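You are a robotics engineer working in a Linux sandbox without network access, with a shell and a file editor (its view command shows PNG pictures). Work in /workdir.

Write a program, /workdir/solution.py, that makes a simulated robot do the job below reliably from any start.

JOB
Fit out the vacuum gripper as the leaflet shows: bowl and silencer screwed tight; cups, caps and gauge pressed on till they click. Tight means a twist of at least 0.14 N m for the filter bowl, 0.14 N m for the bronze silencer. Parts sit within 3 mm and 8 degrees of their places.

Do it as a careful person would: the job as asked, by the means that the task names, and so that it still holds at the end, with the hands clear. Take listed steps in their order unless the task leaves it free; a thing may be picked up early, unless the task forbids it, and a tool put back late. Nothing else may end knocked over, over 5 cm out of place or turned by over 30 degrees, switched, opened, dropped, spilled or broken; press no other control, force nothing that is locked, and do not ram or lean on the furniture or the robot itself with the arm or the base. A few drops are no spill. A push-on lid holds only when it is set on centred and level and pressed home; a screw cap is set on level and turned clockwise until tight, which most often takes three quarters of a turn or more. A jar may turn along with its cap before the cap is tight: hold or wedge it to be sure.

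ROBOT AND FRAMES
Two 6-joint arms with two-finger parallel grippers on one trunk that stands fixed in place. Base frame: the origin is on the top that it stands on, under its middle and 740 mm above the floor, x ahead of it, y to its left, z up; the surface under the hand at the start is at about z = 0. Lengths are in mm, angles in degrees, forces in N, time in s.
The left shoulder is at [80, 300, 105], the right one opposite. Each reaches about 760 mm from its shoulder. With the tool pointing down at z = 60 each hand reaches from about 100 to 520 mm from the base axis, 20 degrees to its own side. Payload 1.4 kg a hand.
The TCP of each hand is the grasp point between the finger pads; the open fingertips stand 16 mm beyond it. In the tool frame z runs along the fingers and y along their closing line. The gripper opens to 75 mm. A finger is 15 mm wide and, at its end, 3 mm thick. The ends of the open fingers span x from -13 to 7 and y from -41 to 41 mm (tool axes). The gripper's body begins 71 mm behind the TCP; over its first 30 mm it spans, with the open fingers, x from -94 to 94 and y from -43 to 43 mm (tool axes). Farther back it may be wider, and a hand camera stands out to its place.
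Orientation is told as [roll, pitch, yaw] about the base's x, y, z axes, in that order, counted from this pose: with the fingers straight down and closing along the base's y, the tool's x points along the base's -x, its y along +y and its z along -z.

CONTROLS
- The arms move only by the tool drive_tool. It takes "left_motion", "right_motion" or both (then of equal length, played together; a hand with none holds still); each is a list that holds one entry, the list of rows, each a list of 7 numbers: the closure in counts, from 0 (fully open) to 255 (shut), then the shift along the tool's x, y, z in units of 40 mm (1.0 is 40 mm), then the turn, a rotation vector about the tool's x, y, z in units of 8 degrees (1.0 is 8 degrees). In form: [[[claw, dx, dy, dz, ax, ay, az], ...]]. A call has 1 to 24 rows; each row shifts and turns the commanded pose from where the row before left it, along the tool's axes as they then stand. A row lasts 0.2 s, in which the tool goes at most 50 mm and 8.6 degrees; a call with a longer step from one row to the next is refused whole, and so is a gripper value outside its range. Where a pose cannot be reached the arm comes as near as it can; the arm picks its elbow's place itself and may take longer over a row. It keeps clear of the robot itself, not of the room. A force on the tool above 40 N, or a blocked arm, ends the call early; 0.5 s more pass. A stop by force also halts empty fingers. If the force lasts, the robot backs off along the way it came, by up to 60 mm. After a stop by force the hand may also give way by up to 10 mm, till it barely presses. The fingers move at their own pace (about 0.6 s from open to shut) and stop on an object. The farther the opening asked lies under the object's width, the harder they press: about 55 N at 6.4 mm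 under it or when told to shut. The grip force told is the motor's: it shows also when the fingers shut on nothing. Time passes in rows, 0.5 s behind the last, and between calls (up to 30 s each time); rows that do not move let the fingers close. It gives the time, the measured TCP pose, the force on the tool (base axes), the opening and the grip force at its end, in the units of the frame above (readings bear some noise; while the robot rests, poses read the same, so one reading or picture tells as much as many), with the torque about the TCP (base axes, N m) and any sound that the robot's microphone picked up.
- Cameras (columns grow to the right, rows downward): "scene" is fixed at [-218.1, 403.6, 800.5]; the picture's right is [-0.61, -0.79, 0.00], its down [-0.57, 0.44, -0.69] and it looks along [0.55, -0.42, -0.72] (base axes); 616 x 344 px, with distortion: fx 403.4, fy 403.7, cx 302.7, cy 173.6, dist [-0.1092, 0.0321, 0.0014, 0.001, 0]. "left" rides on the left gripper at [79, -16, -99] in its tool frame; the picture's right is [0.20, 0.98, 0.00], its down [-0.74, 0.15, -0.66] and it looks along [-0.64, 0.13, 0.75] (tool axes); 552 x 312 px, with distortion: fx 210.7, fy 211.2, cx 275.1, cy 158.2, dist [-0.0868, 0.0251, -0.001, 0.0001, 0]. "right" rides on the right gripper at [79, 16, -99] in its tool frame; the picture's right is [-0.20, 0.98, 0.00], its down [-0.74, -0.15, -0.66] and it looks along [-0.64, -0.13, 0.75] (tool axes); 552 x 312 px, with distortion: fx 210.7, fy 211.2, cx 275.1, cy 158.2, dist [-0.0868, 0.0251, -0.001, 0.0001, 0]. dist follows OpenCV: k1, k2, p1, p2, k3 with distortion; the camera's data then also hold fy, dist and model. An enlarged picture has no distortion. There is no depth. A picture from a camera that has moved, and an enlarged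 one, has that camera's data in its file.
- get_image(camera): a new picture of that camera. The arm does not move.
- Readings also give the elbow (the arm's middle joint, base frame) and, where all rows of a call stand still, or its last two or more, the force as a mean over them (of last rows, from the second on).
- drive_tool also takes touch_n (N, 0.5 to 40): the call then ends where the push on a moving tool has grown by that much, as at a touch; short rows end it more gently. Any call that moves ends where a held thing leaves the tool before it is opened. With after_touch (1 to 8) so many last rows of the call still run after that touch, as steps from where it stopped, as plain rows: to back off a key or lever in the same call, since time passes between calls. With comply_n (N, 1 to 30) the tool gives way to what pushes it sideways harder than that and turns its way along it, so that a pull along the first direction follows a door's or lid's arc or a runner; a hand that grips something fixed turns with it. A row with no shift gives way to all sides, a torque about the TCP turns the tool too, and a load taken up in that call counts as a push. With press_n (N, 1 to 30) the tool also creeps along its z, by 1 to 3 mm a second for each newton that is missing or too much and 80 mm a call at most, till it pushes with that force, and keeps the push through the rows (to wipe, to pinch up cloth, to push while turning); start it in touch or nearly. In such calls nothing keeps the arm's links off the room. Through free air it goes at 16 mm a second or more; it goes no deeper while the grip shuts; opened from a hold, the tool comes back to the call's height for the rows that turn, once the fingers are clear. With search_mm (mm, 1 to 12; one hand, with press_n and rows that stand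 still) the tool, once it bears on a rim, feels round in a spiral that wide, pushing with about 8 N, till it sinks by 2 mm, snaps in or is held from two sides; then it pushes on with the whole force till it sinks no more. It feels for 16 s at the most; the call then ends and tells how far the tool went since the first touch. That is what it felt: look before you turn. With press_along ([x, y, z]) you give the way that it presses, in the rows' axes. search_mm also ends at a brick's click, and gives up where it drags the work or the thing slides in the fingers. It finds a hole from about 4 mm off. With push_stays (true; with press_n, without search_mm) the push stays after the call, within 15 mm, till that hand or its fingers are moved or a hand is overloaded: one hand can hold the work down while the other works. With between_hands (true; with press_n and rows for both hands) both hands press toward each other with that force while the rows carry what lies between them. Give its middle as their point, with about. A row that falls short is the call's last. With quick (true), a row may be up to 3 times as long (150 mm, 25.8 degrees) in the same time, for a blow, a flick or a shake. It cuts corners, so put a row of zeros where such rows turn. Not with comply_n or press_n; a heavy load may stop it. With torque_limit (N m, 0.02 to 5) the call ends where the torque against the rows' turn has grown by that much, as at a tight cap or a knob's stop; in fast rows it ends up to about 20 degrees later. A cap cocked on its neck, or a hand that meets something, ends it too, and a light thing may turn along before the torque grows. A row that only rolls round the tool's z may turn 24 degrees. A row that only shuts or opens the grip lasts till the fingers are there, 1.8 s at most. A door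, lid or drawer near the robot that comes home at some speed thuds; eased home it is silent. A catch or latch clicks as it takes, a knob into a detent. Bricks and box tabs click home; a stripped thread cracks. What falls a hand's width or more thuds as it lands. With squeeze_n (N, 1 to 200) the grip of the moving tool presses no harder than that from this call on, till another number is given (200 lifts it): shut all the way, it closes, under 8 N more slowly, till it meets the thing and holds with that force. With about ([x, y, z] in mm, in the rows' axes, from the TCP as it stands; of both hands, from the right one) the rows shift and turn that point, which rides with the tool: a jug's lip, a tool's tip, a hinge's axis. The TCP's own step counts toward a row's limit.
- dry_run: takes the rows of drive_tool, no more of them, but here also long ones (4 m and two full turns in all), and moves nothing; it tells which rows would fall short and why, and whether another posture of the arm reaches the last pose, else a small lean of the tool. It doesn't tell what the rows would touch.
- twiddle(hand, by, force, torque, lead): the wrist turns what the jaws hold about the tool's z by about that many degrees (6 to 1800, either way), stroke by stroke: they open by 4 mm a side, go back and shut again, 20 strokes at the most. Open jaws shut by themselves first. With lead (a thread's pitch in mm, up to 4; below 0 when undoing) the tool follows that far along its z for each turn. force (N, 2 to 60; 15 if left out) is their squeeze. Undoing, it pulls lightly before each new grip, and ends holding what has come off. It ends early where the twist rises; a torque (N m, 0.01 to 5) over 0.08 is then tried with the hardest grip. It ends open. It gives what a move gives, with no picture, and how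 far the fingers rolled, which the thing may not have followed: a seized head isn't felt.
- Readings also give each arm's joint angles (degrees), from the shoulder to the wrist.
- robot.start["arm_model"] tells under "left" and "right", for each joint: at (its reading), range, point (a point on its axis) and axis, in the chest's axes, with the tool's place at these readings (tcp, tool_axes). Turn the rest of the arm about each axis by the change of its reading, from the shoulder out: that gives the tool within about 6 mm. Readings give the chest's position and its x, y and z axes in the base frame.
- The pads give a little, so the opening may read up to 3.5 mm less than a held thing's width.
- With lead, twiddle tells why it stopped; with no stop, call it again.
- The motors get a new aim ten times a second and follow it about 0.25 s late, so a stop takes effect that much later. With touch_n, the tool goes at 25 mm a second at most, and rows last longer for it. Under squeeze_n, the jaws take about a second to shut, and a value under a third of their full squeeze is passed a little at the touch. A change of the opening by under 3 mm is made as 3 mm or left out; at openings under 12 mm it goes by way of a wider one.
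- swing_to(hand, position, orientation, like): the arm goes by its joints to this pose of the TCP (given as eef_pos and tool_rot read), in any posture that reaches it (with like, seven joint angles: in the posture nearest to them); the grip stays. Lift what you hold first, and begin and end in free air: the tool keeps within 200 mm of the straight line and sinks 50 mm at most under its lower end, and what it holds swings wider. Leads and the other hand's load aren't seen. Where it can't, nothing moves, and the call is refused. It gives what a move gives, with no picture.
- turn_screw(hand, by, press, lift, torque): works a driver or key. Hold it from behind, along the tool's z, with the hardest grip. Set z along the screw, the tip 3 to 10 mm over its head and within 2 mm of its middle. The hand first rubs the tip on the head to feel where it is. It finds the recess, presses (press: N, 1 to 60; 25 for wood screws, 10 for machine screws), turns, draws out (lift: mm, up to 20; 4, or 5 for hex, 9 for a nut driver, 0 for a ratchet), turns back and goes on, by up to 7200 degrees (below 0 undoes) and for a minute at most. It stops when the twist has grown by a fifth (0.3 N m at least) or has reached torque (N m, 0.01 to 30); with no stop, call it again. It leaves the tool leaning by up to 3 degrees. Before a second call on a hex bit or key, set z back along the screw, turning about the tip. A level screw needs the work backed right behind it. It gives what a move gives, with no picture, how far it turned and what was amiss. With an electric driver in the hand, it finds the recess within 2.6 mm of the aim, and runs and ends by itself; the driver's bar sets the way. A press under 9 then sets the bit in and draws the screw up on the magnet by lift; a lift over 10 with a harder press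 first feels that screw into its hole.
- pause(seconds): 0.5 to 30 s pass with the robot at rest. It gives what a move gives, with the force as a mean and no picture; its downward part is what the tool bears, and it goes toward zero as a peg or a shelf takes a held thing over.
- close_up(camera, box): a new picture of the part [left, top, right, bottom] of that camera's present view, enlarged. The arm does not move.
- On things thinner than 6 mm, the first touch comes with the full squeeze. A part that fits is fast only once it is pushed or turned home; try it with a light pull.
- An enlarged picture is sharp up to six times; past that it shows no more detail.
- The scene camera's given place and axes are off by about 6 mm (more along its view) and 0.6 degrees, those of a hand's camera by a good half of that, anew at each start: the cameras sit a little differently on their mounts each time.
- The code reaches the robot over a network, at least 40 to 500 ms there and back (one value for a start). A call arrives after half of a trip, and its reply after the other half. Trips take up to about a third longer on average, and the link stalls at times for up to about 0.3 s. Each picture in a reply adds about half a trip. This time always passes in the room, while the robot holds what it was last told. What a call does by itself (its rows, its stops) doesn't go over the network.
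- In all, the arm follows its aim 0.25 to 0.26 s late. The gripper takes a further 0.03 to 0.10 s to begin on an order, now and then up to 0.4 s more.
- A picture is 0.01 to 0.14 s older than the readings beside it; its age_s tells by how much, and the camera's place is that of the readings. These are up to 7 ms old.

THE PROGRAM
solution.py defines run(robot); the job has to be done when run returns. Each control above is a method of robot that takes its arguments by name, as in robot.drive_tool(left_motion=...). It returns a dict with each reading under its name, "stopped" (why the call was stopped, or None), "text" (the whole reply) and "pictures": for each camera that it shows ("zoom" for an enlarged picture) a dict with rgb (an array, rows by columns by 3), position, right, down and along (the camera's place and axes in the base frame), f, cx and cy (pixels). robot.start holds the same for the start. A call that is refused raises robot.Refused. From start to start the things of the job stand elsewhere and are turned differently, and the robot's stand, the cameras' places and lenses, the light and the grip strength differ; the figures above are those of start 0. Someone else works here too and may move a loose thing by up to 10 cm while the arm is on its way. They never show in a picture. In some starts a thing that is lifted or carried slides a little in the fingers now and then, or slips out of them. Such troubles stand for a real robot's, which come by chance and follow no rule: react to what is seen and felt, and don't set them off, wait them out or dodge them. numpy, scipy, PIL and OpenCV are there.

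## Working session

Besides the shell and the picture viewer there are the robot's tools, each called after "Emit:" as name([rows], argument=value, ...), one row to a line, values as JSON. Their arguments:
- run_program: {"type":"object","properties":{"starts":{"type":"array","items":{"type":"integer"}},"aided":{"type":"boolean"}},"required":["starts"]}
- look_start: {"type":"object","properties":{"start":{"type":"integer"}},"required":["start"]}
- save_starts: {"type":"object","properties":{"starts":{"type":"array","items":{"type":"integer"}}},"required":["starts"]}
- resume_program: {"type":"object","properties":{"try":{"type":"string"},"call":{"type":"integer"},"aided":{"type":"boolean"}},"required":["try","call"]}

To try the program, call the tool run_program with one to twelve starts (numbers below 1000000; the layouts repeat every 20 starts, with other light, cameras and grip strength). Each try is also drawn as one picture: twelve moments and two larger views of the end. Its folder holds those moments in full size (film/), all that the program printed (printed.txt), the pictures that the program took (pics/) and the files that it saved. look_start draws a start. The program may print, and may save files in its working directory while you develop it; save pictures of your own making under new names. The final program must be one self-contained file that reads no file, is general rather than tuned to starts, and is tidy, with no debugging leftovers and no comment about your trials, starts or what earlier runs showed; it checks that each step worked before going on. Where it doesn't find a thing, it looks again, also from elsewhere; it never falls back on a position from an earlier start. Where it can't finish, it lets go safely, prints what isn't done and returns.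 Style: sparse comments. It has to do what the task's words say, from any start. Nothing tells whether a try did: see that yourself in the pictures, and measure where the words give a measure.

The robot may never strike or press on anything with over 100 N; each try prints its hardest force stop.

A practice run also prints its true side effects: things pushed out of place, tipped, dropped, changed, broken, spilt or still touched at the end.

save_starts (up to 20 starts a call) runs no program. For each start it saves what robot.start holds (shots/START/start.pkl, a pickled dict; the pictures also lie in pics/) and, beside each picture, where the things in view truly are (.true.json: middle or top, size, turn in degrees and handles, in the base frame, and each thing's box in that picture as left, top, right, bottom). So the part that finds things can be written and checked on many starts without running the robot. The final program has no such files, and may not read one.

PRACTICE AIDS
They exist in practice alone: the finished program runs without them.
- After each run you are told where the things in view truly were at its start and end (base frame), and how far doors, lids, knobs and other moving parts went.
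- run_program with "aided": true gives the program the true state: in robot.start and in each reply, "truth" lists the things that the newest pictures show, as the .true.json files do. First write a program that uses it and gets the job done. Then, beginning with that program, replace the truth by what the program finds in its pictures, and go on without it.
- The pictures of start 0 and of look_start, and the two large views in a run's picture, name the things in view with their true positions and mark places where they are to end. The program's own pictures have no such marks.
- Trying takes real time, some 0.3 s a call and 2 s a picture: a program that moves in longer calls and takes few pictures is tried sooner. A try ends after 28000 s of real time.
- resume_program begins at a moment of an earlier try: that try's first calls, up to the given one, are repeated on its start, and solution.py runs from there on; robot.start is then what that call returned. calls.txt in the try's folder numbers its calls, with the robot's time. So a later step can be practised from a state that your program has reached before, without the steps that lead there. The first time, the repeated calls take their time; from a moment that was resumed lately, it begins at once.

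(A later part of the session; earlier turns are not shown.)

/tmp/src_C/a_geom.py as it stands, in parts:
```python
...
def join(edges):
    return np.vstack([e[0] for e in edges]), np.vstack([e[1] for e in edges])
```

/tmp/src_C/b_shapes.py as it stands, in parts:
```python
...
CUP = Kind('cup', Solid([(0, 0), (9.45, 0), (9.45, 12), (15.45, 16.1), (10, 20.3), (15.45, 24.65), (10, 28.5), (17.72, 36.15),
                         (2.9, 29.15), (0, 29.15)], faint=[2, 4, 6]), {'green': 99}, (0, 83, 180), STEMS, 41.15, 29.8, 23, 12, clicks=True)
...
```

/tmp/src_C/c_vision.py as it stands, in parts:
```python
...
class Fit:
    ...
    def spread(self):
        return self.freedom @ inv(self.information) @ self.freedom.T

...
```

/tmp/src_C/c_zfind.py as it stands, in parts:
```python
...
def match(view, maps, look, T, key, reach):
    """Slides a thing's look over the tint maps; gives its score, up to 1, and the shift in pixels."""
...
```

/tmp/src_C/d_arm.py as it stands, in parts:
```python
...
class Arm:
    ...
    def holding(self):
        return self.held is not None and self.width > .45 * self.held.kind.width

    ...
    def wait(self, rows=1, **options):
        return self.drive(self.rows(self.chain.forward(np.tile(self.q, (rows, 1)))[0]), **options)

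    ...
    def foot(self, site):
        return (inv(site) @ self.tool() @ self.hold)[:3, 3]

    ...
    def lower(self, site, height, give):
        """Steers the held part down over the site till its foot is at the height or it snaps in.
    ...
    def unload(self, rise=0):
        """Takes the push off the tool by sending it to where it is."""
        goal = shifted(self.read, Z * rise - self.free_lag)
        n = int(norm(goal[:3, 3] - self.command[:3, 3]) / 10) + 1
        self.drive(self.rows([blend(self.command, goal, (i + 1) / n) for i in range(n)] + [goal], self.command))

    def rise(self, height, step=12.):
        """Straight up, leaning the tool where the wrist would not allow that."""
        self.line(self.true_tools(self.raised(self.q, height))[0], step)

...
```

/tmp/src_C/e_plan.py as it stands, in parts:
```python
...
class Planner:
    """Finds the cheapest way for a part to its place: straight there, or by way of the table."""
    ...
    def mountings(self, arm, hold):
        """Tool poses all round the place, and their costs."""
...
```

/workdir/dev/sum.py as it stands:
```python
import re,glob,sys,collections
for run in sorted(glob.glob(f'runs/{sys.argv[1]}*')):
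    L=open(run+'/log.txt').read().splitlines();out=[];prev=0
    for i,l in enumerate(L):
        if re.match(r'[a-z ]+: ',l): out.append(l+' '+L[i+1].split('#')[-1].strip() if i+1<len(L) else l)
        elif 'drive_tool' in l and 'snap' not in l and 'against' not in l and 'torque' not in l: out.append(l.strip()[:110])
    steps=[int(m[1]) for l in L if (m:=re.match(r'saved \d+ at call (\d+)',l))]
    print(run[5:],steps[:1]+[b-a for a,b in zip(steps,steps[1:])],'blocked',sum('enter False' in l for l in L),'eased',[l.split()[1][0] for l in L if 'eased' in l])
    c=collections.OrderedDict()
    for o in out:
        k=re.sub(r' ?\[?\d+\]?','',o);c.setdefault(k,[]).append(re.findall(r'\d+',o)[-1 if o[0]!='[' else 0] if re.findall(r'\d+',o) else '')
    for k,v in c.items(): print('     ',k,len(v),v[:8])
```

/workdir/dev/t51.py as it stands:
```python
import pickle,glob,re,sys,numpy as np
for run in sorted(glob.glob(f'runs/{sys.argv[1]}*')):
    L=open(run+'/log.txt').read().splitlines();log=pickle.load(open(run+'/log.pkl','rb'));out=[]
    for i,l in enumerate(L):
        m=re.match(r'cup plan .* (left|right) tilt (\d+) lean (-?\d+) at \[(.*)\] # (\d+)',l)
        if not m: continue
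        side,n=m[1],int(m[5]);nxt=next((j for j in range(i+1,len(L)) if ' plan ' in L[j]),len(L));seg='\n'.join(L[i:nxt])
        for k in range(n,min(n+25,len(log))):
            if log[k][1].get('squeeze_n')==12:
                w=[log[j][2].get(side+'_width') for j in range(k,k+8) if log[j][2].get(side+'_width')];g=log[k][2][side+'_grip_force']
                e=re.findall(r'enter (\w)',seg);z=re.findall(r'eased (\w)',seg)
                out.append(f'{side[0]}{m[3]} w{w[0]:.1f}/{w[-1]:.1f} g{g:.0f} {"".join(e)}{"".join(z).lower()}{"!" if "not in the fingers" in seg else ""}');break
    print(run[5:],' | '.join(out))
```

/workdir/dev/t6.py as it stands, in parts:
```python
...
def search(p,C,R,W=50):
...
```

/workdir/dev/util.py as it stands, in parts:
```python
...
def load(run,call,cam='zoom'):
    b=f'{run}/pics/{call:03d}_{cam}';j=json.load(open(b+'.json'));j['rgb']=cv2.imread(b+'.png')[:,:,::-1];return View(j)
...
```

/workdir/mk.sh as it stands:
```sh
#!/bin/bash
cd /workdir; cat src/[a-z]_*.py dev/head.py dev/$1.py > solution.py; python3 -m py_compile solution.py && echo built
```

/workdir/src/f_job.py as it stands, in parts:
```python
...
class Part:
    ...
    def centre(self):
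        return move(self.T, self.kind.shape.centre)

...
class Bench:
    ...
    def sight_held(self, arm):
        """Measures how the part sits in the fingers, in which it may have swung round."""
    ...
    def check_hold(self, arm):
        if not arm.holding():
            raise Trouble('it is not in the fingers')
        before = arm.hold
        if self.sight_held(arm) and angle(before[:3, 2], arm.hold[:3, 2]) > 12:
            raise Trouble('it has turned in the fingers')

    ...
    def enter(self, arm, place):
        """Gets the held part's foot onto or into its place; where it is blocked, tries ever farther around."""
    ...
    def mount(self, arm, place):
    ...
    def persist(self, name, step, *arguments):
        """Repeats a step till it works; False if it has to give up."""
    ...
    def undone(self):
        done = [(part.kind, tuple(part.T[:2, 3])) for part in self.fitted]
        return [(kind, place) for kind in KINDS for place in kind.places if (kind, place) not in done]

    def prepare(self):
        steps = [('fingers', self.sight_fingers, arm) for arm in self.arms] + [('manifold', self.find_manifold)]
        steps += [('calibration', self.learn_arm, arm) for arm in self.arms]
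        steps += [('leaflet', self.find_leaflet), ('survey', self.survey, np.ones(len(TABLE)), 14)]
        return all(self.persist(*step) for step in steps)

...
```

```bash
cd /workdir; python3 dev/t51.py 031; python3 dev/sum.py 031; for s in 113 122 120; do echo == $s; sed -n '/saved 4 at/,$p' runs/031_start$s/log.txt | grep -v '^      \[[0-9]*\] held' | awk '!/^    held 0\.[0-3]/' | grep -v "check\|saved\|result\|snap" | sed 's/ tq \[[^]]*\]//; s/  */ /g' | cut -c1-130 | head -48; done
```

```text
031_start113 r14 w31.1/31.1 g2 wFwFwFwFwFwFwFwFwFwF | r14 w30.1/30.1 g3 wT | r21 w30.1/33.2 g2 wT | l14 w31.5/31.5 g3 wT | l28 w30.4/33.2 g2 wT
031_start117 l14 w30.7/33.3 g2 wT | r14 w31.0/32.7 g6 wT | l7 w30.4/30.4 g2 wT | l14 w31.7/33.0 g2 wT
031_start120 r7 w31.5/31.5 g1 wT! | r7 w31.5/32.8 g1 wT | r7 w34.1/31.3 g0 wT | l14 w31.9/33.0 g1 wT | r91 w37.2/37.1 g13  | l-36 w29.8/26.4 g5  | r7 w30.6/32.8 g5 wT
031_start122 l14 w30.2/30.2 g2 wFwFwFwFwFwFwFwFwFwF | l14 w31.4/31.4 g2 wT | l28 w31.6/33.0 g2 wT | l14 w30.8/32.8 g3 wT | l21 w31.6/32.8 g2 wT
031_start113 [149, 40, 38, 36, 55, 207, 35, 38, 35] blocked 11 eased []
      sleeve: it is no longer where it was 1 ['268']
      cup: it does not go on 1 ['471']
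       drive_tool: stopped in row (right hand): the held thing left the tool; the commanded pose is now the m 2 ['495', '534']
       drive_tool: stopped in row (left hand): the held thing left the tool; the commanded pose is now the me 1 ['572']
031_start117 [64, 33, 39, 39, 64, 40, 41, 35, 37] blocked 0 eased []
       drive_tool: stopped in row (left hand): the held thing left the tool; the commanded pose is now the me 3 ['251', '330', '365']
031_start120 [76, 39, 34, 36, 64, 90, 38, 38, 84] blocked 0 eased []
      sleeve: no free way 2 ['189', '193']
       drive_tool: stopped in row (right hand): the held thing left the tool; the commanded pose is now the m 2 ['257', '314']
      cup: it is not in the fingers 1 ['276']
031_start122 [117, 34, 42, 35, 36, 193, 42, 31, 41] blocked 11 eased []
       drive_tool: stopped in row (left hand): the held thing left the tool; the commanded pose is now the me 2 ['271', '538']
      cup: it does not go on 1 ['407']
== 113
cup plan open 55 along 0.0 right tilt 14 lean 14 at [ 281.6 -232. 18.1] # 318
 held 0.65 128 [ 2. 0.6 -1.3 0.3 0.2 0.1] # 332
 held 0.62 124 [ 0.4 -0.4 -0.4 -0.3 0. -0.1] # 335
 enter False foot [ 0.9 1.5 39.2] lean [-0.6 -0.4] F [2.8 1.4 3. ] lag [-0.4 0.8 5.8] w 31.1 # 350
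 held 0.56 114 [-0.9 -0.2 0.6 -0.3 1.5 -0.1] # 352
 held 0.54 118 [ 5.6 -0.2 2.4 -0.3 -14.4 -0.1] # 352
 held 0.57 116 [-8. -0.2 0.8 -0.3 17.4 -0. ] # 352
 held 0.44 111 [11.1 -0.6 6.3 1.4 -9.7 1.5] # 352
 held 0.41 63 [-4.7 -3.6 -3.2 -5.7 10.8 1.8] # 352
 held 0.44 43 [-5.3 1. -6.7 0.5 6.4 -0.4] # 352
 enter False foot [ 1.1 1.6 39.5] lean [-0.5 -0.7] F [-0.1 0.4 1.8] lag [-0.9 1.8 7.1] w 31.1 # 363
 held 0.63 137 [-1.8 0.3 0.5 0.4 2. 0.1] # 365
 enter False foot [ 0.7 0.3 39.4] lean [-0.7 -0.4] F [-1.4 -0.2 2.2] lag [-2. 0.6 5.8] w 31.1 # 374
 held 0.67 145 [-1. 0.6 0.1 0.8 1.8 0.2] # 376
 enter False foot [ 1. 0.2 39.9] lean [-0.7 -0.5] F [-1.3 -1. 0.9] lag [-0.6 -1.5 6.5] w 31.1 # 387
 held 0.62 136 [-1.9 0. 0.3 0. 2.7 -0.1] # 389
 enter False foot [ 1.9 1.9 38.1] lean [-0.5 -0.3] F [-1.3 -1.3 0.4] lag [1.1 1.8 8.9] w 31.1 # 399
 held 0.65 139 [ 2.1 -0.4 -0.3 -0.7 -3.2 -0.2] # 401
 enter False foot [ 2.7 2.2 39.6] lean [-1.1 -0.7] F [0.2 0.3 3.7] lag [2.3 2.2 7.7] w 31.1 # 412
 held 0.62 135 [-2.8 0.5 0.5 0.9 4.4 0.3] # 414
 enter False foot [ 2.7 1.3 38.2] lean [-0.7 -0.4] F [1.2 0.3 2.1] lag [ 1.6 -0.3 7.2] w 31.1 # 425
 held 0.58 127 [ 2.6 -0.4 -0.6 -0.7 -3.8 -0.2] # 427
 held 0.54 150 [ 16.4 -1.5 -2.2 0.4 -13.9 0.7] # 427
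 held 0.56 122 [-4.2 -0.6 -0.9 -1. 12. -0.4] # 427
 held 0.56 88 [-10.2 -0.6 1.8 -3.2 14.3 0.2] # 427
 held 0.48 54 [ 4.7 -1.3 1.1 -3. 1.5 1.4] # 427
 enter False foot [ 1.8 1. 39.9] lean [-0.3 -0.2] F [-1.4 0. 1.9] lag [-1. -0.5 9. ] w 31.1 # 439
 held 0.60 142 [-3.2 0.5 1. 0.6 4.4 0.2] # 441
 enter False foot [ 1.6 1.1 38.2] lean [-0.3 -0.3] F [-4.2 -3.4 -0.5] lag [1.2 1.1 7.8] w 31.1 # 454
 held 0.61 133 [ 2.3 -0.2 -0.6 -0.1 -3. 0. ] # 456
 enter False foot [ 1.8 2.1 40. ] lean [-0.3 -0.3] F [-4.9 -4.6 1. ] lag [ 0.8 0.9 12.1] w 31.1 # 470
cup: it does not go on
 TROUBLE # 471
 set down [ 280. -480. 0.] 0 # 475
 held 0.58 133 [-4.3 -0.2 1. -0.5 5.8 -0.3] # 478
 held 0.61 138 [ 2.2 -0.2 1.3 -0.7 -10.1 -0.3] # 478
 held 0.58 108 [-7.3 -1.2 0.1 -3.6 5.6 -0.4] # 478
 held 0.42 105 [13.2 -1.2 -0.4 0.2 -7.3 0.4] # 478
 held 0.47 55 [ 10.5 -1.7 0.8 -4. -10.6 1. ] # 478
 held 0.45 50 [ 5.3 -1. -3.1 -2.4 2.8 1.2] # 478
cup plan open 55 along 0.0 right tilt 14 lean 14 at [ 281.3 -480.5 18.1] # 487
 [495] drive_tool: stopped in row 1 (right hand): the held thing left the tool; the commanded pose is now the measured one
 held 0.76 148 [ 1.3 0.7 -0.6 0.4 0.3 0.1] # 497
 held 0.68 133 [ 0.3 0.1 -0.3 0.2 0.1 0.1] # 500
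 enter True foot [ 1.8 1.2 37.4] lean [-0.5 -0.3] F [-2.4 -2.3 0.6] lag [2.1 0.5 7.7] w 30.1 # 512
 press True foot [ 2.2 1.4 26.3] lean [-1. -0.7] F [-4. -3.3 17. ] lag [ 3.3 1. 51.2] w 31.8 # 520
cup plan open 55 along 0.0 right tilt 21 lean 21 at [155.3 212.5 18.1] # 525
 [534] drive_tool: stopped in row 1 (right hand): the held thing left the tool; the commanded pose is now the measured one
== 122
cup plan open 55 along 0.0 left tilt 14 lean 14 at [342.6 234.2 18.1] # 264
 [271] drive_tool: stopped in row 1 (left hand): the held thing left the tool; the commanded pose is now the measured one
 held 0.70 137 [ 0.7 -0.4 -0.2 -1.3 0.2 -0.3] # 273
 held 0.71 143 [-0.2 -0.2 0.1 -0.3 0.1 -0.1] # 276
 enter False foot [ 1.8 -1.5 37.9] lean [-0.6 0.3] F [-2.3 1.2 0.4] lag [ 1.1 -0.3 8.5] w 30.2 # 291
 held 0.71 155 [-1.5 0.2 0.2 0. 2.5 0.1] # 293
 enter False foot [ 2.2 -1.7 40. ] lean [-0.6 0.5] F [ 2.9 -1.6 2.1] lag [ 1.8 -0.4 6.2] w 30.2 # 300
 held 0.67 145 [-3. -0. 0.8 0.1 4.2 0.1] # 302
 enter False foot [ 2. -1.9 40.3] lean [-0.7 0.8] F [-6. 3.8 -0.6] lag [ 0.9 -1.3 6. ] w 30.2 # 309
 held 0.54 132 [-2.3 -0.1 0. -1.2 3.1 -0.4] # 311
 held 0.61 144 [ 2.6 -0.7 0.4 -1.2 -11.4 -1.2] # 311
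 held 0.57 139 [-8.5 -0.5 1.9 -1.9 18.9 0.3] # 311
 held 0.42 105 [ 15. 0.3 -2.2 -2. -14.3 -3.1] # 311
 held 0.40 91 [ 0.8 -0.8 -1.5 -2.6 -5.4 -7. ] # 311
 held 0.40 48 [ 7.2 1.6 -3.9 2.7 3.9 -1.3] # 311
 enter False foot [ 2.3 -1.3 40.1] lean [-0.5 0.5] F [-4.1 4.6 -0.4] lag [ 0.9 -0.7 7.1] w 30.2 # 325
 held 0.65 139 [-3.5 -0.8 1. -0.5 5.2 0.1] # 327
 enter False foot [ 1.7 -2.8 40.3] lean [-0.6 0.5] F [-0.2 0.4 1.8] lag [ 2.8 -2.6 8.7] w 30.2 # 341
 held 0.57 121 [-3.4 -0.3 0.6 -0.5 5. 0. ] # 343
 held 0.58 121 [ 0.8 -0.7 -0.1 -0.1 -9.4 -0.8] # 343
 held 0.43 91 [-3.3 1.3 -1.8 4.2 6.1 1.3] # 343
 held 0.52 96 [ 2.5 -1.6 -2.5 -3.7 -3.2 -6.9] # 343
 held 0.43 82 [-9.3 1.1 0.9 4.2 15.8 0.6] # 343
 enter False foot [ 1.6 -2.2 39.5] lean [-0.4 0.5] F [-0.3 0.7 1.5] lag [ 1. -2.3 7. ] w 30.2 # 355
 held 0.63 129 [-3.3 0.4 0.5 0.7 5. 0.8] # 357
 enter False foot [ 1.9 -1.7 39.5] lean [-0.4 0.5] F [-1.9 0.3 -0.6] lag [ 2.6 -2. 7.2] w 30.2 # 365
 held 0.67 137 [-1.3 -0.1 0.3 -0.2 1.5 -0. ] # 367
 enter False foot [ 1.6 -2.3 41.1] lean [-0.5 0.6] F [-1.7 1.6 0.2] lag [ 1.7 -1.9 6.5] w 30.2 # 377
 held 0.64 126 [-2.6 -0.1 0.4 0. 3.6 0.3] # 379
 enter False foot [ 1.6 -1.7 40.9] lean [-0.3 0.3] F [-1.8 1.4 -0.4] lag [ 1.5 -2.1 6.4] w 30.2 # 389
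 held 0.69 131 [-3.8 -0.4 1.5 0.9 0.6 0.9] # 391
 enter False foot [ 1.9 -2.5 41.7] lean [-0.7 0.7] F [-1.8 0.7 1.2] lag [ 1.9 -1. 6.6] w 30.2 # 406
cup: it does not go on
 TROUBLE # 407
 set down [420. 280. 0.] 0 # 411
 held 0.67 116 [-1.5 0.3 0. 0.2 4.2 0.3] # 414
cup plan open 55 along 0.0 left tilt 14 lean 14 at [423.7 279.5 18.1] # 422
 held 0.65 131 [ 0.8 -0. -0.8 -0.5 0.3 -0.1] # 431
 held 0.69 139 [-0.4 -0.4 0.2 -0.5 0.2 -0.1] # 434
 enter True foot [ 0.7 0.1 37.3] lean [-0.4 0.2] F [ 1.1 -1. 0.5] lag [0.5 0.2 1.9] w 31.4 # 444
 press True foot [ 0.7 -0.9 26.2] lean [-0.6 0.7] F [-1.1 2.1 15.1] lag [ 0.2 -0.3 46.7] w 31.9 # 452
cup plan open 55 along 0.0 left tilt 28 lean 28 at [517.6 229.5 18.1] # 457
 held 0.61 145 [ 0.3 -0.3 0.3 -1.7 0. -0.9] # 466
 held 0.76 179 [ 0.1 -0.7 0. -0.2 -0.2 -0.1] # 469
 enter True foot [ 0.8 -0.4 37.1] lean [-0.2 0.1] F [ 0.5 -0.9 1. ] lag [0.5 1.2 4.2] w 33.0 # 483
 press True foot [ 1.5 -1.2 25.2] lean [-0.5 0.7] F [-4.2 5. 19.4] lag [ 2. 0.3 72.2] w 32.2 # 494
cup plan open 55 along 0.0 left tilt 14 lean 14 at [260.6 216.4 16.9] # 499
 held 0.66 132 [ 0.8 -0.2 -0.5 -0.9 0.1 -0.2] # 507
== 120
cup plan open 55 along 0.0 right tilt 7 lean 7 at [178.9 -59.8 18.1] # 249
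 [257] drive_tool: stopped in row 1 (right hand): the held thing left the tool; the commanded pose is now the measured one
 held 0.64 134 [ 2.4 -0.3 -1.8 0.3 1.1 0. ] # 258
 held 0.65 135 [-0.3 -0. 0.2 0.2 0.1 0. ] # 261
 enter True foot [-0.5 -0.8 37.3] lean [0.1 0.2] F [2.1 0.5 2.3] lag [-1.1 -0.3 3. ] w 31.5 # 269
cup: it is not in the fingers
 TROUBLE # 276
 survey 4 ['cup'] # 281
 search deck # 301
cup plan open 55 along 0.0 right tilt 7 lean 7 at [55.6 98.4 22. ] # 305
 [314] drive_tool: stopped in row 1 (right hand): the held thing left the tool; the commanded pose is now the measured one
 held 0.81 153 [-0.6 1.2 -0.1 1.4 0.5 0.2] # 315
 held 0.95 178 [-0.2 0.3 0.4 -0.2 -0.1 -0. ] # 318
 enter True foot [ 0.3 -0.1 33.5] lean [0.1 0. ] F [0.6 1. 0.1] lag [-0.4 0.5 0.1] w 32.8 # 327
 press True foot [ 0. 0.9 26.1] lean [-0.8 -0.8] F [-1.9 -0.9 13.8] lag [-0.9 0.9 35.5] w 31.9 # 334
cup plan open 55 along 0.0 right tilt 7 lean 7 at [278.6 101.8 18.1] # 339
 held 0.69 140 [ 0.7 -0.8 -1.1 -0.9 0.8 -0.1] # 348
 held 0.64 131 [-0. -0. 0.2 0.1 -0.2 0. ] # 351
 enter True foot [ 0.5 -0.6 35.8] lean [-0.2 0.1] F [1.9 0.7 3.7] lag [ 0.2 -0.9 5.2] w 31.2 # 360
 press True foot [-0.3 -0.1 31.6] lean [-1.2 -0.5] F [-2.1 -1. 13.5] lag [-2.6 -1.1 28.9] w 32.6 # 372
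cup plan open 55 along 0.0 left tilt 14 lean 14 at [513.6 155.7 18.1] # 377
 held 0.62 129 [0.5 1.8 0.1 2.5 1.4 0.6] # 388
 held 0.91 191 [-0.6 -0.3 0.6 0. -0.4 0. ] # 391
 enter True foot [ 0.7 0.3 36.1] lean [-0.1 -0.2] F [ 3.4 -4.3 2.3] lag [ 1. -3.7 0.3] w 33.0 # 403
 press True foot [ 1.1 0.3 28.1] lean [-0.6 0.9] F [-2.1 2. 15.8] lag [ 1.3 -3.4 39.6] w 32.1 # 410
cup plan RESCUE open 59 along 0.5 right tilt 9 lean 91 at [ 308.1 -144.5 61.6] # 415
 held 0.89 223 [-0.9 5. -1.9 -0.1 1.1 -0.1] # 429
 set down [151. -75.7 17.7] 90 # 429
 held 0.94 232 [-0.2 -0.1 -0.1 -0. 0. 0.1] # 432
cup plan open 55 along 0.0 left tilt 47 lean -36 at [160.3 -61.5 15.6] # 440
 held 0.74 56 [ 2. -0.2 0.2 -0.7 -2.7 0.5] # 454
 set down [162.4 62. 1.6] 10 # 454
 held 0.79 61 [-0. -0.3 0.2 -0.6 0. 0.5] # 458
cup plan open 55 along 0.0 right tilt 7 lean 7 at [158.2 57.9 18.1] # 466
 held 0.84 139 [ 0.8 -0.4 0.1 -1.1 -1. -0.1] # 479
 held 0.93 152 [-0.4 -0. 0.5 -0.5 0. -0.1] # 482
 enter True foot [-0. -0.2 37.1] lean [0.1 0. ] F [ 0.1 -0.3 -0.3] lag [-1.4 -0.7 0.7] w 32.8 # 489
 press True foot [ 0.1 0.4 27.9] lean [-0.9 -0.5] F [ 1. -0.6 13.1] lag [-1.6 -0.1 19.8] w 32.0 # 494
True
```

```bash
cd /workdir && cat > dev/t52.py <<'E'
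import pickle,glob,re,sys,numpy as np
np.set_printoptions(suppress=True,precision=1)
for run in sorted(glob.glob(f'runs/{sys.argv[1]}*')):
    L=open(run+'/log.txt').read().splitlines();log=pickle.load(open(run+'/log.pkl','rb'))
    for i,l in enumerate(L):
        if l.startswith('    enter False') and any(x.startswith('    ease ') for x in L[i+1:i+3]):
            n=int(l.split('#')[1]);lean=[x for x in L[:i] if ' plan ' in x][-1].split('lean')[1].split()[0]
            rest='\n'.join(L[i:i+22]);lost='not in the fingers' in rest.split('eased')[0]
            side='left' if 'left_motion' in log[n-1][1] else 'right';p0=np.array(log[n-1][2][side+'_eef_pos'])
            s=f'{run[-3:]} {"LOST" if lost else "ok  "} lean {lean:>2} '+re.search(r'foot (\[.*?\])',l)[1]+' lag'+re.search(r'lag (\[.*?\])',l)[1]
            for k in range(n,n+4):
                if log[k][0]!='drive_tool': break
                r=log[k][2];s+=f' | {np.array(r[side+"_eef_pos"])-p0} w{r[side+"_width"]}'
            print(re.sub(' +',' ',s))
E
python3 dev/t52.py 030; python3 dev/t52.py 026
```

```text
112 ok lean 14 [ 1.3 0.7 40.6] lag[-0.1 -0.2 10.3] | [ 0.1 -0.4 0.5] w33.1 | [-0.5 0.6 -8.1] w33.3
112 ok lean 21 [ 1.5 -0.6 39.8] lag[1.2 1.4 8.9] | [ 0.3 -0.1 -4.5] w32.9
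113 LOST lean 14 [-0.5 -0.5 39.5] lag[-6.1 -2.2 12.5] | [ 0.6 1.1 -2.9] w33.2 | [ 1.6 1.2 -12.1] w33.2
113 LOST lean 21 [ 1.1 0.9 39.4] lag[-5.7 1.1 10.4] | [ 0.4 -0.3 -2.4] w32.5 | [-0.5 -1. -8.2] w32.5
113 ok lean 14 [ 0.8 1.4 39.5] lag[-2.5 2.4 11.4] | [-0.9 -0.7 -3.8] w32.9 | [ 0.9 -0.6 -5.6] w33.6
114 ok lean 28 [ 1.2 -1.3 39.5] lag[ 3.3 -0.5 7.6] | [-0.3 0. -0.2] w33.7
115 ok lean 7 [ 0.3 -0.1 39.2] lag[2.1 2.1 8.4] | [0.1 0.1 0.5] w33.4 | [-0.5 0.3 -9.3] w33.2
115 ok lean 14 [ 0.4 0.8 39. ] lag[-1.7 0. 11.7] | [ 0.2 0.1 -7.9] w33.2
115 ok lean 7 [-0.4 -1. 40.1] lag[ 0.7 -0.8 10.8] | [0.4 0.5 0.5] w33.0 | [ -1. 0.2 -10.9] w33.0
116 ok lean 7 [ 0.8 -0.6 39.2] lag[ 3.3 -1.2 10.1] | [-1.6 0.5 -6.2] w32.8
117 ok lean 14 [ 1.1 0. 38.9] lag[ 1.7 1.2 11.1] | [-0.4 0. -7.8] w33.0
117 LOST lean 7 [ 0.8 0.3 40.1] lag[ 0.1 -1.2 9.2] | [-1.2 0.6 -4.1] w33.0 | [ -1.7 0.9 -12. ] w33.0
118 ok lean 7 [-0.1 0.4 38. ] lag[-2.2 -0.1 5.3] | [ 0.6 0.1 -4.6] w33.0
118 ok lean 7 [-0.4 -0.1 39.5] lag[-3. -0.2 10.4] | [ 0.8 0.5 -4.7] w33.0
119 ok lean 14 [ 0.2 -1.9 39.2] lag[ 0.4 -2.2 11.3] | [ 0.5 0.4 -1.6] w33.3 | [ 1. 0.5 -1.9] w33.9
120 ok lean 7 [-0.3 1.3 38.9] lag[-3.5 -0.4 10.5] | [ 0. 0.1 -5.1] w32.9
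120 ok lean 7 [ 0. 0.2 40.1] lag[ 0.2 -1.8 9.4] | [-0.8 -0.8 -4. ] w33.0 | [ 2.4 0.6 -6.2] w33.5
121 ok lean 7 [ 0.6 -0.6 39.7] lag[-1.6 -0. 10.9] | [ 0.5 2.3 -6.4] w32.7
122 ok lean 14 [ 0.3 -0.7 38.9] lag[ 1.2 1.3 12. ] | [0.4 0.6 0.4] w33.0 | [ 1. -0.3 -1.8] w33.6
122 LOST lean 14 [ 0.3 -0.6 40.2] lag[ 1.3 0.7 11.5] | [-0.5 0.3 -2.3] w33.3 | [ -0.5 0.9 -11.4] w33.3
t74 ok lean 28 [ 1. -0.8 40.4] lag[-4.2 -0.2 6.1] | [ 0.3 0.5 -6.1] w32.9
t74 ok lean 14 [-0.4 0.5 39.3] lag[-1.9 2.1 7. ] | [ 0.4 -0.3 -1.3] w33.2 | [ 1.6 0.3 -1.7] w33.5
t74 ok lean 14 [ 0.6 0.8 40.4] lag[-1.9 -0.3 6.3] | [ 0.2 0.4 -5.3] w33.2
t75 ok lean 7 [ 0. -0. 39.4] lag[-0.7 -1.4 8. ] | [-0.5 -0.7 0.3] w33.7
t76 ok lean 7 [ 0.1 -0.7 38.8] lag[ 0.3 -1.9 8.7] | [-0.3 0.3 -2.9] w32.9 | [ 0.6 0.2 -3.2] w33.5 | [ 0.6 0.1 -3.5] w33.5
t79 ok lean 14 [ 0.6 -0.4 39.6] lag[1.2 0.1 6.1] | [-0.9 1.1 -4.1] w33.0 | [-0.9 0.6 -4.2] w33.5 | [-0.8 0.6 -4.2] w33.5 | [-0.7 0.5 -4.3] w33.5
t82 ok lean 14 [ 0.9 0.2 39. ] lag[ 1.2 1.9 10.9] | [-0.3 -0.3 0. ] w33.3 | [-0.2 -0.8 -1.8] w33.7 | [ 0.1 -0.7 -2.2] w33.7
t82 ok lean 28 [ 0.8 -0.6 39.7] lag[-0.9 0.7 8. ] | [ 0.2 0.1 -1.2] w32.7 | [ 0.6 0.5 -6.1] w33.7
t83 ok lean 14 [ 0.6 0.1 39.4] lag[ 2.8 2. 10.6] | [0.4 0.3 0.5] w33.0 | [ 0.7 -1. -1.4] w33.6 | [ 1.3 -0.3 -1.8] w33.6
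t86 ok lean 14 [ 1.2 0.5 38.9] lag[-1.7 -0.6 8.9] | [-0.7 0. -7.4] w32.8
t86 ok lean 14 [-0.5 -0.3 40.1] lag[0.4 0.2 9.5] | [ 0.2 -0.2 -3.1] w33.0 | [ 0.4 -0.6 -3.3] w33.6 | [ 0.6 -0.6 -3.8] w33.6
t92 ok lean 14 [ 2.1 0.7 39.5] lag[ 1. 1.9 11.4] | [ 0.1 -0.1 -4. ] w33.6 | [ 0.3 0. -3.8] w32.5 | [ 0.2 0.2 -4.1] w32.5 | [ 0.2 -0.1 -4.2] w32.5
t92 ok lean 21 [ 0.1 -0.9 39.7] lag[-2.2 -1.3 6.9] | [ 0.7 0.4 -1.6] w33.2 | [ 0.4 0.1 -2. ] w32.8
```

```bash
cd /workdir && cp /tmp/src_C/f_job.py src/f_job.py && cat > dev/x18.py <<'E'
VAR='A'
def ease(self, arm, site):
    hold = arm.hold
    if VAR in 'BC': arm.unload(-2)
    if VAR=='C': arm.spread(29.5)
    arm.spread(33)
    print('    spread',VAR,arm.foot(site),arm.width)
    for _ in range(2):
        arm.lower(site, CUP.entry - 6, 11 if VAR=='A' else 8)
    entered = self.sight_held(arm) and arm.foot(site)[2] < CUP.entry - 3
    if entered:
        arm.hold = hold
        arm.spread(41)
        arm.centre(site, CUP.seat + 2, 1.2, 2)
    arm.spread(0)
    print('EASE',VAR,'lost' if not arm.holding() else entered,'#',SPY.n)
    self.check_hold(arm)
    return entered
Bench.ease=ease
def main(robot):
    global VAR,KEEP
    KEEP=False
    b=Bench(robot);b.prepare();count=[0];rng=np.random.default_rng(1);mount=Bench.mount
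    def trial(self,arm,place):
        global VAR
        while arm.width<29 and count[0]<36:
            VAR='ABC'[count[0]%3];count[0]+=1
            free=[np.array(p) for k,p in self.undone() if k is CUP]
            free=[p for p in free if Planner(self,arm.held,p).mountings(arm,arm.hold)[0].min()<30] or [place]
            self.enter(arm,free[rng.integers(len(free))]);arm.unload();arm.rise(25,5);arm.wait(3);self.check_hold(arm)
        if count[0]>=36: raise SystemError
        mount(self,arm,place)
    Bench.mount=trial
    print(all(b.persist(kind.name,b.install,kind,np.array(place)) for kind,place in b.undone() if kind is CUP))
E
./mk.sh x18
```

```text
built
```

Emit:
run_program(starts=[113,122], aided=true)

```text
start 113: the program ran to its end; ended at 664 s after 475 calls; force stops 0; side effects: none; picture: runs/032_start113/film.png
truly, at the start (base frame, mm): spacer sleeve middle [538.0, -36.0, 13.0], turned 36.0 degrees; spacer sleeve middle [304.0, 96.0, 13.0], turned -52.0 degrees; spacer sleeve middle [228.0, 21.0, 13.0], turned 127.0 degrees; spacer sleeve middle [473.0, 90.0, 13.0], turned -97.0 degrees; filter element middle [333.0, -575.0, 13.0], turned 68.0 degrees; ejector cartridge middle [229.0, -393.0, 22.0], turned -150.0 degrees; suction cup middle [325.0, 205.0, 18.0], turned -28.0 degrees; suction cup middle [371.0, 312.0, 18.0], turned -38.0 degrees; suction cup middle [161.0, 199.0, 18.0], turned 54.0 degrees; blanking cap middle [555.0, -357.0, 9.0], turned 14.0 degrees; blanking cap middle [129.0, -149.0, 9.0], turned 163.0 degrees; filter bowl middle [453.0, -317.0, 22.0], turned 68.0 degrees; bronze silencer middle [446.0, -420.0, 16.0], turned 96.0 degrees; vacuum gauge middle [312.0, -362.0, 38.0], turned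 -111.0 degrees; parts stand middle [321.0, -338.0, 17.0], turned -111.0 degrees; gripper leaflet middle [680.0, -125.0, 133.0], turned -89.0 degrees
truly, at the end (base frame, mm): spacer sleeve middle [538.0, -36.0, 13.0], turned 36.0 degrees; spacer sleeve middle [304.0, 96.0, 13.0], turned -52.0 degrees; spacer sleeve middle [228.0, 21.0, 13.0], turned 127.0 degrees; spacer sleeve middle [473.0, 90.0, 13.0], turned -97.0 degrees; filter element middle [333.0, -575.0, 13.0], turned 68.0 degrees; ejector cartridge middle [229.0, -393.0, 22.0], turned -150.0 degrees; suction cup middle [356.0, -45.0, 93.0], turned -16.0 degrees; suction cup middle [356.0, -155.0, 93.0], turned -52.0 degrees; suction cup middle [414.0, -45.0, 93.0], turned -61.0 degrees; suction cup middle [414.0, -155.0, 93.0], turned 31.0 degrees; blanking cap middle [555.0, -357.0, 9.0], turned 14.0 degrees; blanking cap middle [129.0, -149.0, 9.0], turned 163.0 degrees; filter bowl middle [453.0, -317.0, 22.0], turned 68.0 degrees; bronze silencer middle [446.0, -420.0, 16.0], turned 96.0 degrees; vacuum gauge middle [312.0, -362.0, 38.0], turned -111.0 degrees; parts stand middle [321.0, -338.0, 17.0], turned -111.0 degrees
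done True calls 475 t 662.5 cpu 161

start 122: the program ran to its end; ended at 633 s after 358 calls; force stops 0; side effects: none; picture: runs/032_start122/film.png
truly, at the start (base frame, mm): spacer sleeve middle [301.0, 134.0, 13.0], turned 123.0 degrees; spacer sleeve middle [538.0, 31.0, 13.0], turned -123.0 degrees; spacer sleeve middle [487.0, 309.0, 13.0], turned 25.0 degrees; spacer sleeve middle [269.0, 292.0, 13.0], turned 92.0 degrees; filter element middle [209.0, 26.0, 13.0], turned 44.0 degrees; ejector cartridge middle [475.0, -61.0, 22.0], turned -177.0 degrees; suction cup middle [259.0, 207.0, 18.0], turned 176.0 degrees; suction cup middle [367.0, 151.0, 18.0], turned -77.0 degrees; suction cup middle [340.0, 224.0, 18.0], turned 67.0 degrees; suction cup middle [517.0, 207.0, 18.0], turned 62.0 degrees; blanking cap middle [266.0, -48.0, 9.0], turned -111.0 degrees; blanking cap middle [106.0, -87.0, 9.0], turned -51.0 degrees; filter bowl middle [421.0, -395.0, 22.0], turned 80.0 degrees; bronze silencer middle [299.0, -216.0, 16.0], turned 25.0 degrees; vacuum gauge middle [305.0, -338.0, 38.0], turned -91.0 degrees; parts stand middle [306.0, -313.0, 17.0], turned -91.0 degrees
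truly, at the end (base frame, mm): spacer sleeve middle [538.0, 31.0, 13.0], turned -123.0 degrees; spacer sleeve middle [487.0, 309.0, 13.0], turned 25.0 degrees; spacer sleeve middle [269.0, 292.0, 13.0], turned 92.0 degrees; filter element middle [209.0, 26.0, 13.0], turned 44.0 degrees; ejector cartridge middle [475.0, -61.0, 22.0], turned -177.0 degrees; suction cup middle [414.0, -105.0, 93.0], turned 138.0 degrees; suction cup middle [356.0, -105.0, 93.0], turned -44.0 degrees; suction cup middle [414.0, 5.0, 93.0], turned 58.0 degrees; blanking cap middle [266.0, -48.0, 9.0], turned -111.0 degrees; blanking cap middle [106.0, -87.0, 9.0], turned -51.0 degrees; filter bowl middle [421.0, -395.0, 22.0], turned 80.0 degrees; bronze silencer middle [299.0, -216.0, 16.0], turned 25.0 degrees; vacuum gauge middle [305.0, -338.0, 38.0], turned -91.0 degrees; parts stand middle [306.0, -313.0, 17.0], turned -91.0 degrees; gripper leaflet middle [673.0, -12.0, 133.0], turned -90.0 degrees
done True calls 358 t 627.8 cpu 102
```

```bash
cd /workdir; for s in 113 122; do echo == $s; grep -v '^      \[[0-9]*\] held' runs/032_start$s/log.txt | awk '!/^    held 0\.[0-3]/' | sed -n '/^saved 0/,$p' | grep -v "check\|saved\|snap\|^    held\|ease " | sed 's/ tq \[[^]]*\]//; s/  */ /g' | cut -c1-130 | head -48; done
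```

```text
== 113
cup plan open 55 along 0.0 right tilt 14 lean 14 at [ 279.2 -231.7 18.1] # 136
 enter False foot [ 1.4 -0.7 39.3] lean [-0.7 -0.2] F [-0.7 0.2 4.4] lag [ 1.3 -2.5 10.1] w 25.2 # 162
 spread A [ 1.1 -0.3 33.8] 33.2
EASE A True # 166
 enter True foot [ 0.7 -0.2 35. ] lean [-0.2 0. ] F [0.9 1.2 0.6] lag [ 1.6 -0.8 0.2] w 32.5 # 181
 press True foot [ 1.7 -0.4 27.4] lean [-0.9 -0.8] F [-1.4 -1.9 17.8] lag [ 3.3 -1.2 48.8] w 32.2 # 190
 result -1.2
cup plan open 55 along 0.0 right tilt 21 lean 21 at [152.5 211.9 18.1] # 195
 enter False foot [ 0.9 1.1 39.6] lean [-0.4 -0.3] F [ 0.5 -0.2 4.7] lag [ 1.2 -0. 9.4] w 25.5 # 221
 spread B [ 0.8 1.3 40. ] 32.9
EASE B True # 234
 enter True foot [ 0.7 0.9 30.3] lean [0.4 0.1] F [-3. -1.6 -1.2] lag [ 0.8 -0.2 -0.1] w 32.5 # 258
 press True foot [ 1.7 1. 27.9] lean [-1.2 -0.5] F [-4.6 -0.9 18.6] lag [ 2.1 0.3 40.2] w 32.2 # 265
 result -1.7
cup plan open 55 along 0.0 left tilt 14 lean 14 at [359.6 331.3 18.1] # 270
 enter False foot [ 0.4 -0.9 39.3] lean [-0.1 0.3] F [-4.8 6.7 -1.7] lag [0.9 0. 6.4] w 24.8 # 295
 spread C [-0.5 -0.2 41.7] 32.5
EASE C lost # 303
cup: it is not in the fingers
 TROUBLE # 303
 survey 4 ['cup'] # 308
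cup plan open 55 along 0.0 left tilt 14 lean 14 at [317.7 224.3 18.1] # 315
 enter False foot [ 0.5 -0.1 39.5] lean [-0.5 0.3] F [ 2.2 -1. 2.9] lag [0.1 0.8 7. ] w 32.9 # 344
 enter True foot [ 0. 0.3 36.6] lean [-0.4 0.1] F [0.4 1.1 1.2] lag [0.5 0.3 3.3] w 32.9 # 353
 enter True foot [ 0.3 0.3 36.1] lean [-0.1 0.1] F [-7.1 6.2 -4.6] lag [-1. -0.3 0.2] w 32.9 # 370
 press True foot [ 0.1 -0.8 25.1] lean [-0.5 0.7] F [-2.8 1.9 16.9] lag [-1.8 -0.9 54.7] w 32.2 # 379
 result -1.1
cup plan RESCUE open 57 along 1.0 right tilt 9 lean 9 at [210.5 14.9 15.6] # 384
 set down [ 253.8 -131.6 17.7] 90 # 395
cup plan open 55 along 0.0 right tilt 29 lean 54 at [ 240.1 -119.3 15.6] # 409
 set down [120. 60. 0.] 0 # 418
cup plan open 55 along 0.0 right tilt 7 lean 7 at [120.9 63.5 18.1] # 429
 enter True foot [ 0.9 0.2 36.3] lean [0.1 0.1] F [0.9 1.3 1.1] lag [ 0.6 -2.3 -0.3] w 32.5 # 449
 enter True foot [ 0.4 0.3 36.4] lean [-0.5 -0.1] F [0.6 0.5 1.2] lag [ 0.6 -1.3 -0.5] w 32.5 # 464
 press True foot [ 1. 0.6 28.4] lean [-1.3 -0.5] F [ 0.6 -0.3 14.9] lag [ 1.7 -1.2 25.1] w 32.2 # 470
 result -1.0
True
== 122
cup plan open 55 along 0.0 left tilt 14 lean 14 at [341.8 234.2 18.1] # 117
 enter False foot [ 0.9 -0.4 40.3] lean [-0.1 0.2] F [ 6.4 -5.1 7.1] lag [ 1.2 -0.9 11. ] w 26.3 # 142
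 spread A [ 0.4 -1.3 39.8] 33.6
 [144] drive_tool: stopped in row 1 (left hand): the held thing left the tool; the commanded pose is now the measured one
EASE A True # 157
 enter True foot [ 0.2 -0.2 36.5] lean [ 0. -0.] F [ 2.5 -1.2 1.2] lag [ 0.1 0.3 -3.6] w 32.8 # 172
 press True foot [ 0.9 -1.2 26.1] lean [-0.7 0.7] F [-3.8 2.5 16.9] lag [ 0.7 -0.1 54.2] w 31.9 # 182
 result -1.4
cup plan open 55 along 0.0 right tilt 28 lean 28 at [261. 214.9 18.1] # 187
 enter True foot [ 1. 1.2 34.3] lean [-0.4 -0.3] F [0.2 0.9 0.8] lag [-1.2 1.1 1.4] w 32.8 # 214
 enter True foot [-0.3 0.8 36.4] lean [-0.1 -0.1] F [-4.3 -2. -1.8] lag [-2.1 1.6 -1.8] w 32.8 # 228
 press True foot [ 1.6 0.8 29. ] lean [-1.1 -0.5] F [-7.8 -4. 16.3] lag [ 0.1 2.5 40.9] w 32.2 # 236
 result -0.8
cup plan open 55 along 0.0 left tilt 14 lean 14 at [517.3 230.7 18.1] # 241
 enter True foot [ 0.2 0.8 31.2] lean [ 0.1 -0.3] F [-3.8 4.3 -1.7] lag [ 1.1 2.5 -4. ] w 32.5 # 263
 enter True foot [ 0.4 0.3 35.4] lean [-0.1 0. ] F [ 1.3 -3.3 0.8] lag [ 1.5 1.8 -4.3] w 32.5 # 278
 press True foot [ 0.1 -0.6 27. ] lean [-0.8 0.7] F [-2.9 2.1 14.9] lag [ 0.5 1.9 38.9] w 32.2 # 286
 result -0.9
cup plan open 55 along 0.0 left tilt 21 lean 21 at [370.9 162.8 17.4] # 291
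 enter False foot [ 0.3 -0.3 39. ] lean [-0.3 0.4] F [ 0.2 -1.2 1.1] lag [0.6 1. 2.8] w 32.5 # 316
 enter True foot [ 1.4 0.2 34.2] lean [-0.2 0. ] F [ 4.2 -6.2 3.2] lag [2.5 1.4 1.4] w 32.5 # 328
 enter True foot [ 1.1 -0. 35.1] lean [0. 0.1] F [ 5.1 -8.8 4.7] lag [ 1.6 0.6 -5.4] w 32.5 # 341
 press True foot [ 0.6 -1. 25.3] lean [-0.7 0.6] F [-2.5 2.8 20.4] lag [ 1.7 -0.1 67.2] w 32.2 # 353
 result -0.7
True
```

```bash
cd /workdir && cat > dev/t53.py <<'E'
import pickle,glob,re,sys,numpy as np
rows=[]
for run in sorted(glob.glob(f'runs/{sys.argv[1]}*')):
    L=open(run+'/log.txt').read().splitlines();log=pickle.load(open(run+'/log.pkl','rb'));out=[]
    for i,l in enumerate(L):
        m=re.match(r'cup plan .* (left|right) tilt (\d+) lean (-?\d+) at \[(.*)\] # (\d+)',l)
        if not m or not 0<=int(m[3])<30: continue
        side,n=m[1],int(m[5]);nxt=next((int(L[j].split('#')[1]) for j in range(i+1,len(L)) if ' plan ' in L[j]),len(log))
        for k in range(n,min(n+25,nxt)):
            if log[k][1].get('squeeze_n')==12:
                R=[log[j][2] for j in range(k-1,k+14) if log[j][0]=='drive_tool']
                rows.append((R[4][side+'_width']>29,f'{run[-3:]} {side[0]}{m[3]:2} '+' '.join(f'{r[side+"_width"]:.1f}({r[side+"_grip_force"]:.0f})' for r in R[1:5])+f' dt {R[1]["time_s"]-R[0]["time_s"]:.1f} {R[2]["time_s"]-R[1]["time_s"]:.1f} dz {R[1][side+"_eef_pos"][2]-R[0][side+"_eef_pos"][2]:.1f} '+re.sub(r'(left|right)_.*|chest.*|time_s.*|.*joints.*|head pan.*|stops so.*|\n','',R[1]['text'])[:60]));break
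for _,r in sorted(rows,key=lambda r:r[0]): print(r)
E
python3 dev/t53.py 030
```

```text
112 r14 26.1(8) 26.0(8) 26.0(8) 26.0(7) dt 2.8 1.7 dz -2.4 
112 l21 26.5(7) 26.5(8) 26.5(7) 26.5(7) dt 1.7 4.2 dz 28.2 
112 l21 28.3(5) 25.4(10) 25.4(9) 25.4(10) dt 2.5 1.7 dz -3.7 
113 r14 27.6(14) 25.2(10) 25.2(10) 25.2(9) dt 2.5 1.5 dz 0.4 
113 r21 25.5(9) 25.5(10) 25.5(9) 25.5(9) dt 3.0 1.6 dz 5.6 
113 l7  28.3(4) 25.2(10) 25.2(9) 25.2(9) dt 2.3 1.6 dz -1.2 
113 r14 27.3(12) 24.8(11) 24.8(11) 24.8(12) dt 2.5 1.5 dz 1.9 
114 l28 29.2(4) 26.3(7) 26.3(8) 26.3(8) dt 2.3 1.7 dz 0.7 
115 l7  28.2(8) 26.2(8) 26.2(8) 26.2(8) dt 2.6 1.8 dz -0.3 
115 r14 29.5(11) 24.9(11) 24.9(11) 24.9(11) dt 2.4 1.7 dz 0.3 
115 l7  29.3(10) 24.9(11) 24.9(11) 24.9(10) dt 2.4 1.7 dz 0.0 
116 l7  25.8(9) 25.8(8) 25.8(8) 25.8(8) dt 1.9 5.1 dz 26.7 
117 l14 28.1(11) 25.7(9) 25.7(8) 25.7(9) dt 2.9 2.0 dz 2.1 
117 l7  26.1(8) 26.1(8) 26.1(8) 26.1(8) dt 2.0 5.1 dz 28.0 
118 r7  28.6(5) 25.8(8) 25.8(9) 25.8(8) dt 2.6 1.8 dz -0.5 
118 r14 26.5(11) 26.0(8) 26.0(8) 26.0(8) dt 2.9 1.8 dz 3.6 
118 l14 25.9(8) 25.9(9) 25.9(9) 25.9(9) dt 1.8 6.0 dz 26.0 
118 r7  25.9(8) 25.9(8) 26.0(8) 25.9(8) dt 3.0 1.8 dz -0.3 
119 l14 25.9(8) 25.9(8) 25.9(9) 25.9(8) dt 1.7 4.7 dz 26.9 
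120 r7  25.7(9) 25.7(8) 25.7(8) 25.7(9) dt 2.0 4.9 dz 26.0 
120 r7  27.4(6) 25.7(8) 25.7(8) 25.7(8) dt 2.9 2.1 dz -1.4 
121 l7  29.4(12) 25.4(9) 25.1(10) 25.1(10) dt 2.6 1.9 dz -0.4 
122 l14 25.8(9) 25.8(9) 25.8(8) 25.8(8) dt 1.9 5.0 dz 27.3 
122 l14 26.3(7) 26.3(8) 26.3(7) 26.3(8) dt 1.9 4.6 dz 26.3 
123 l14 27.7(9) 25.7(9) 25.7(9) 25.7(9) dt 2.6 1.7 dz 0.3 
112 r14 28.1(11) 25.7(9) 32.1(15) 32.7(13) dt 2.6 1.6 dz -0.7 
112 r7  27.8(9) 25.9(8) 32.5(15) 32.6(16) dt 2.4 1.7 dz 0.1 
113 l21 24.8(11) 32.5(15) 32.9(13) 32.9(12) dt 1.5 5.0 dz 25.5 
113 r14 28.0(12) 25.2(11) 32.2(17) 32.5(14) dt 2.4 1.5 dz 0.3 
113 r7  28.3(11) 25.9(8) 29.4(30) 32.9(16) dt 2.3 1.5 dz 0.7 
114 l14 27.4(6) 25.2(10) 32.2(17) 32.6(14) dt 2.7 1.7 dz -1.7 
114 r7  30.0(9) 26.3(8) 30.0(30) 33.3(15) dt 2.3 1.7 dz 3.1 
115 l14 28.4(4) 24.9(11) 32.1(16) 32.6(13) dt 2.5 1.8 dz 2.1 
116 r7  27.8(8) 26.1(7) 29.6(25) 32.8(12) dt 2.8 1.9 dz 1.4 
116 l7  25.5(8) 31.6(14) 32.5(12) 32.5(12) dt 1.9 5.7 dz 24.0 
116 l14 28.7(7) 25.5(8) 28.7(26) 32.8(15) dt 2.6 1.9 dz -0.7 
117 r14 29.4(5) 26.1(8) 29.7(26) 33.0(14) dt 2.7 2.0 dz -0.4 
117 l14 28.7(5) 25.7(9) 32.0(12) 32.3(14) dt 2.9 2.5 dz 0.4 
117 r14 26.1(8) 29.7(27) 32.7(13) 32.7(13) dt 1.9 4.8 dz 25.3 
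118 r7  28.8(6) 25.9(8) 29.8(29) 32.5(12) dt 2.6 1.8 dz 1.6 
119 l21 29.3(8) 25.9(8) 29.6(27) 32.5(13) dt 2.6 1.8 dz -0.4 
119 l14 29.8(4) 25.4(10) 32.6(13) 33.1(12) dt 2.4 1.8 dz 3.5 
119 r7  29.0(5) 25.9(8) 32.3(16) 32.6(12) dt 2.5 1.8 dz 0.1 
120 r7  28.5(6) 25.0(11) 32.6(13) 32.8(14) dt 2.6 2.0 dz 1.3 
120 l28 26.8(11) 26.1(8) 30.4(32) 32.8(16) dt 3.1 2.0 dz 2.3 
121 l14 29.2(10) 25.4(8) 32.1(16) 32.7(13) dt 2.5 1.8 dz -0.6 
121 l7  25.4(10) 29.4(31) 32.7(12) 32.7(12) dt 1.8 4.3 dz 27.9 
121 l0  27.8(6) 25.1(10) 32.1(16) 32.4(13) dt 2.6 1.8 dz 0.2 
122 l28 27.2(6) 25.8(8) 29.7(32) 32.5(16) dt 2.8 2.0 dz 0.0 
122 l14 25.5(8) 30.8(25) 32.5(13) 32.5(14) dt 1.9 5.9 dz 26.9 
122 r14 28.6(12) 25.8(8) 30.0(32) 32.5(16) dt 2.7 2.0 dz -1.3 
123 l14 25.5(9) 29.0(27) 32.8(11) 32.8(10) dt 1.6 3.8 dz 25.2 
123 l0  28.6(5) 25.7(9) 32.1(16) 32.8(13) dt 2.3 1.7 dz -1.2 
123 l14 26.8(7) 26.6(7) 30.6(27) 33.2(13) dt 2.9 1.7 dz 4.8 
```

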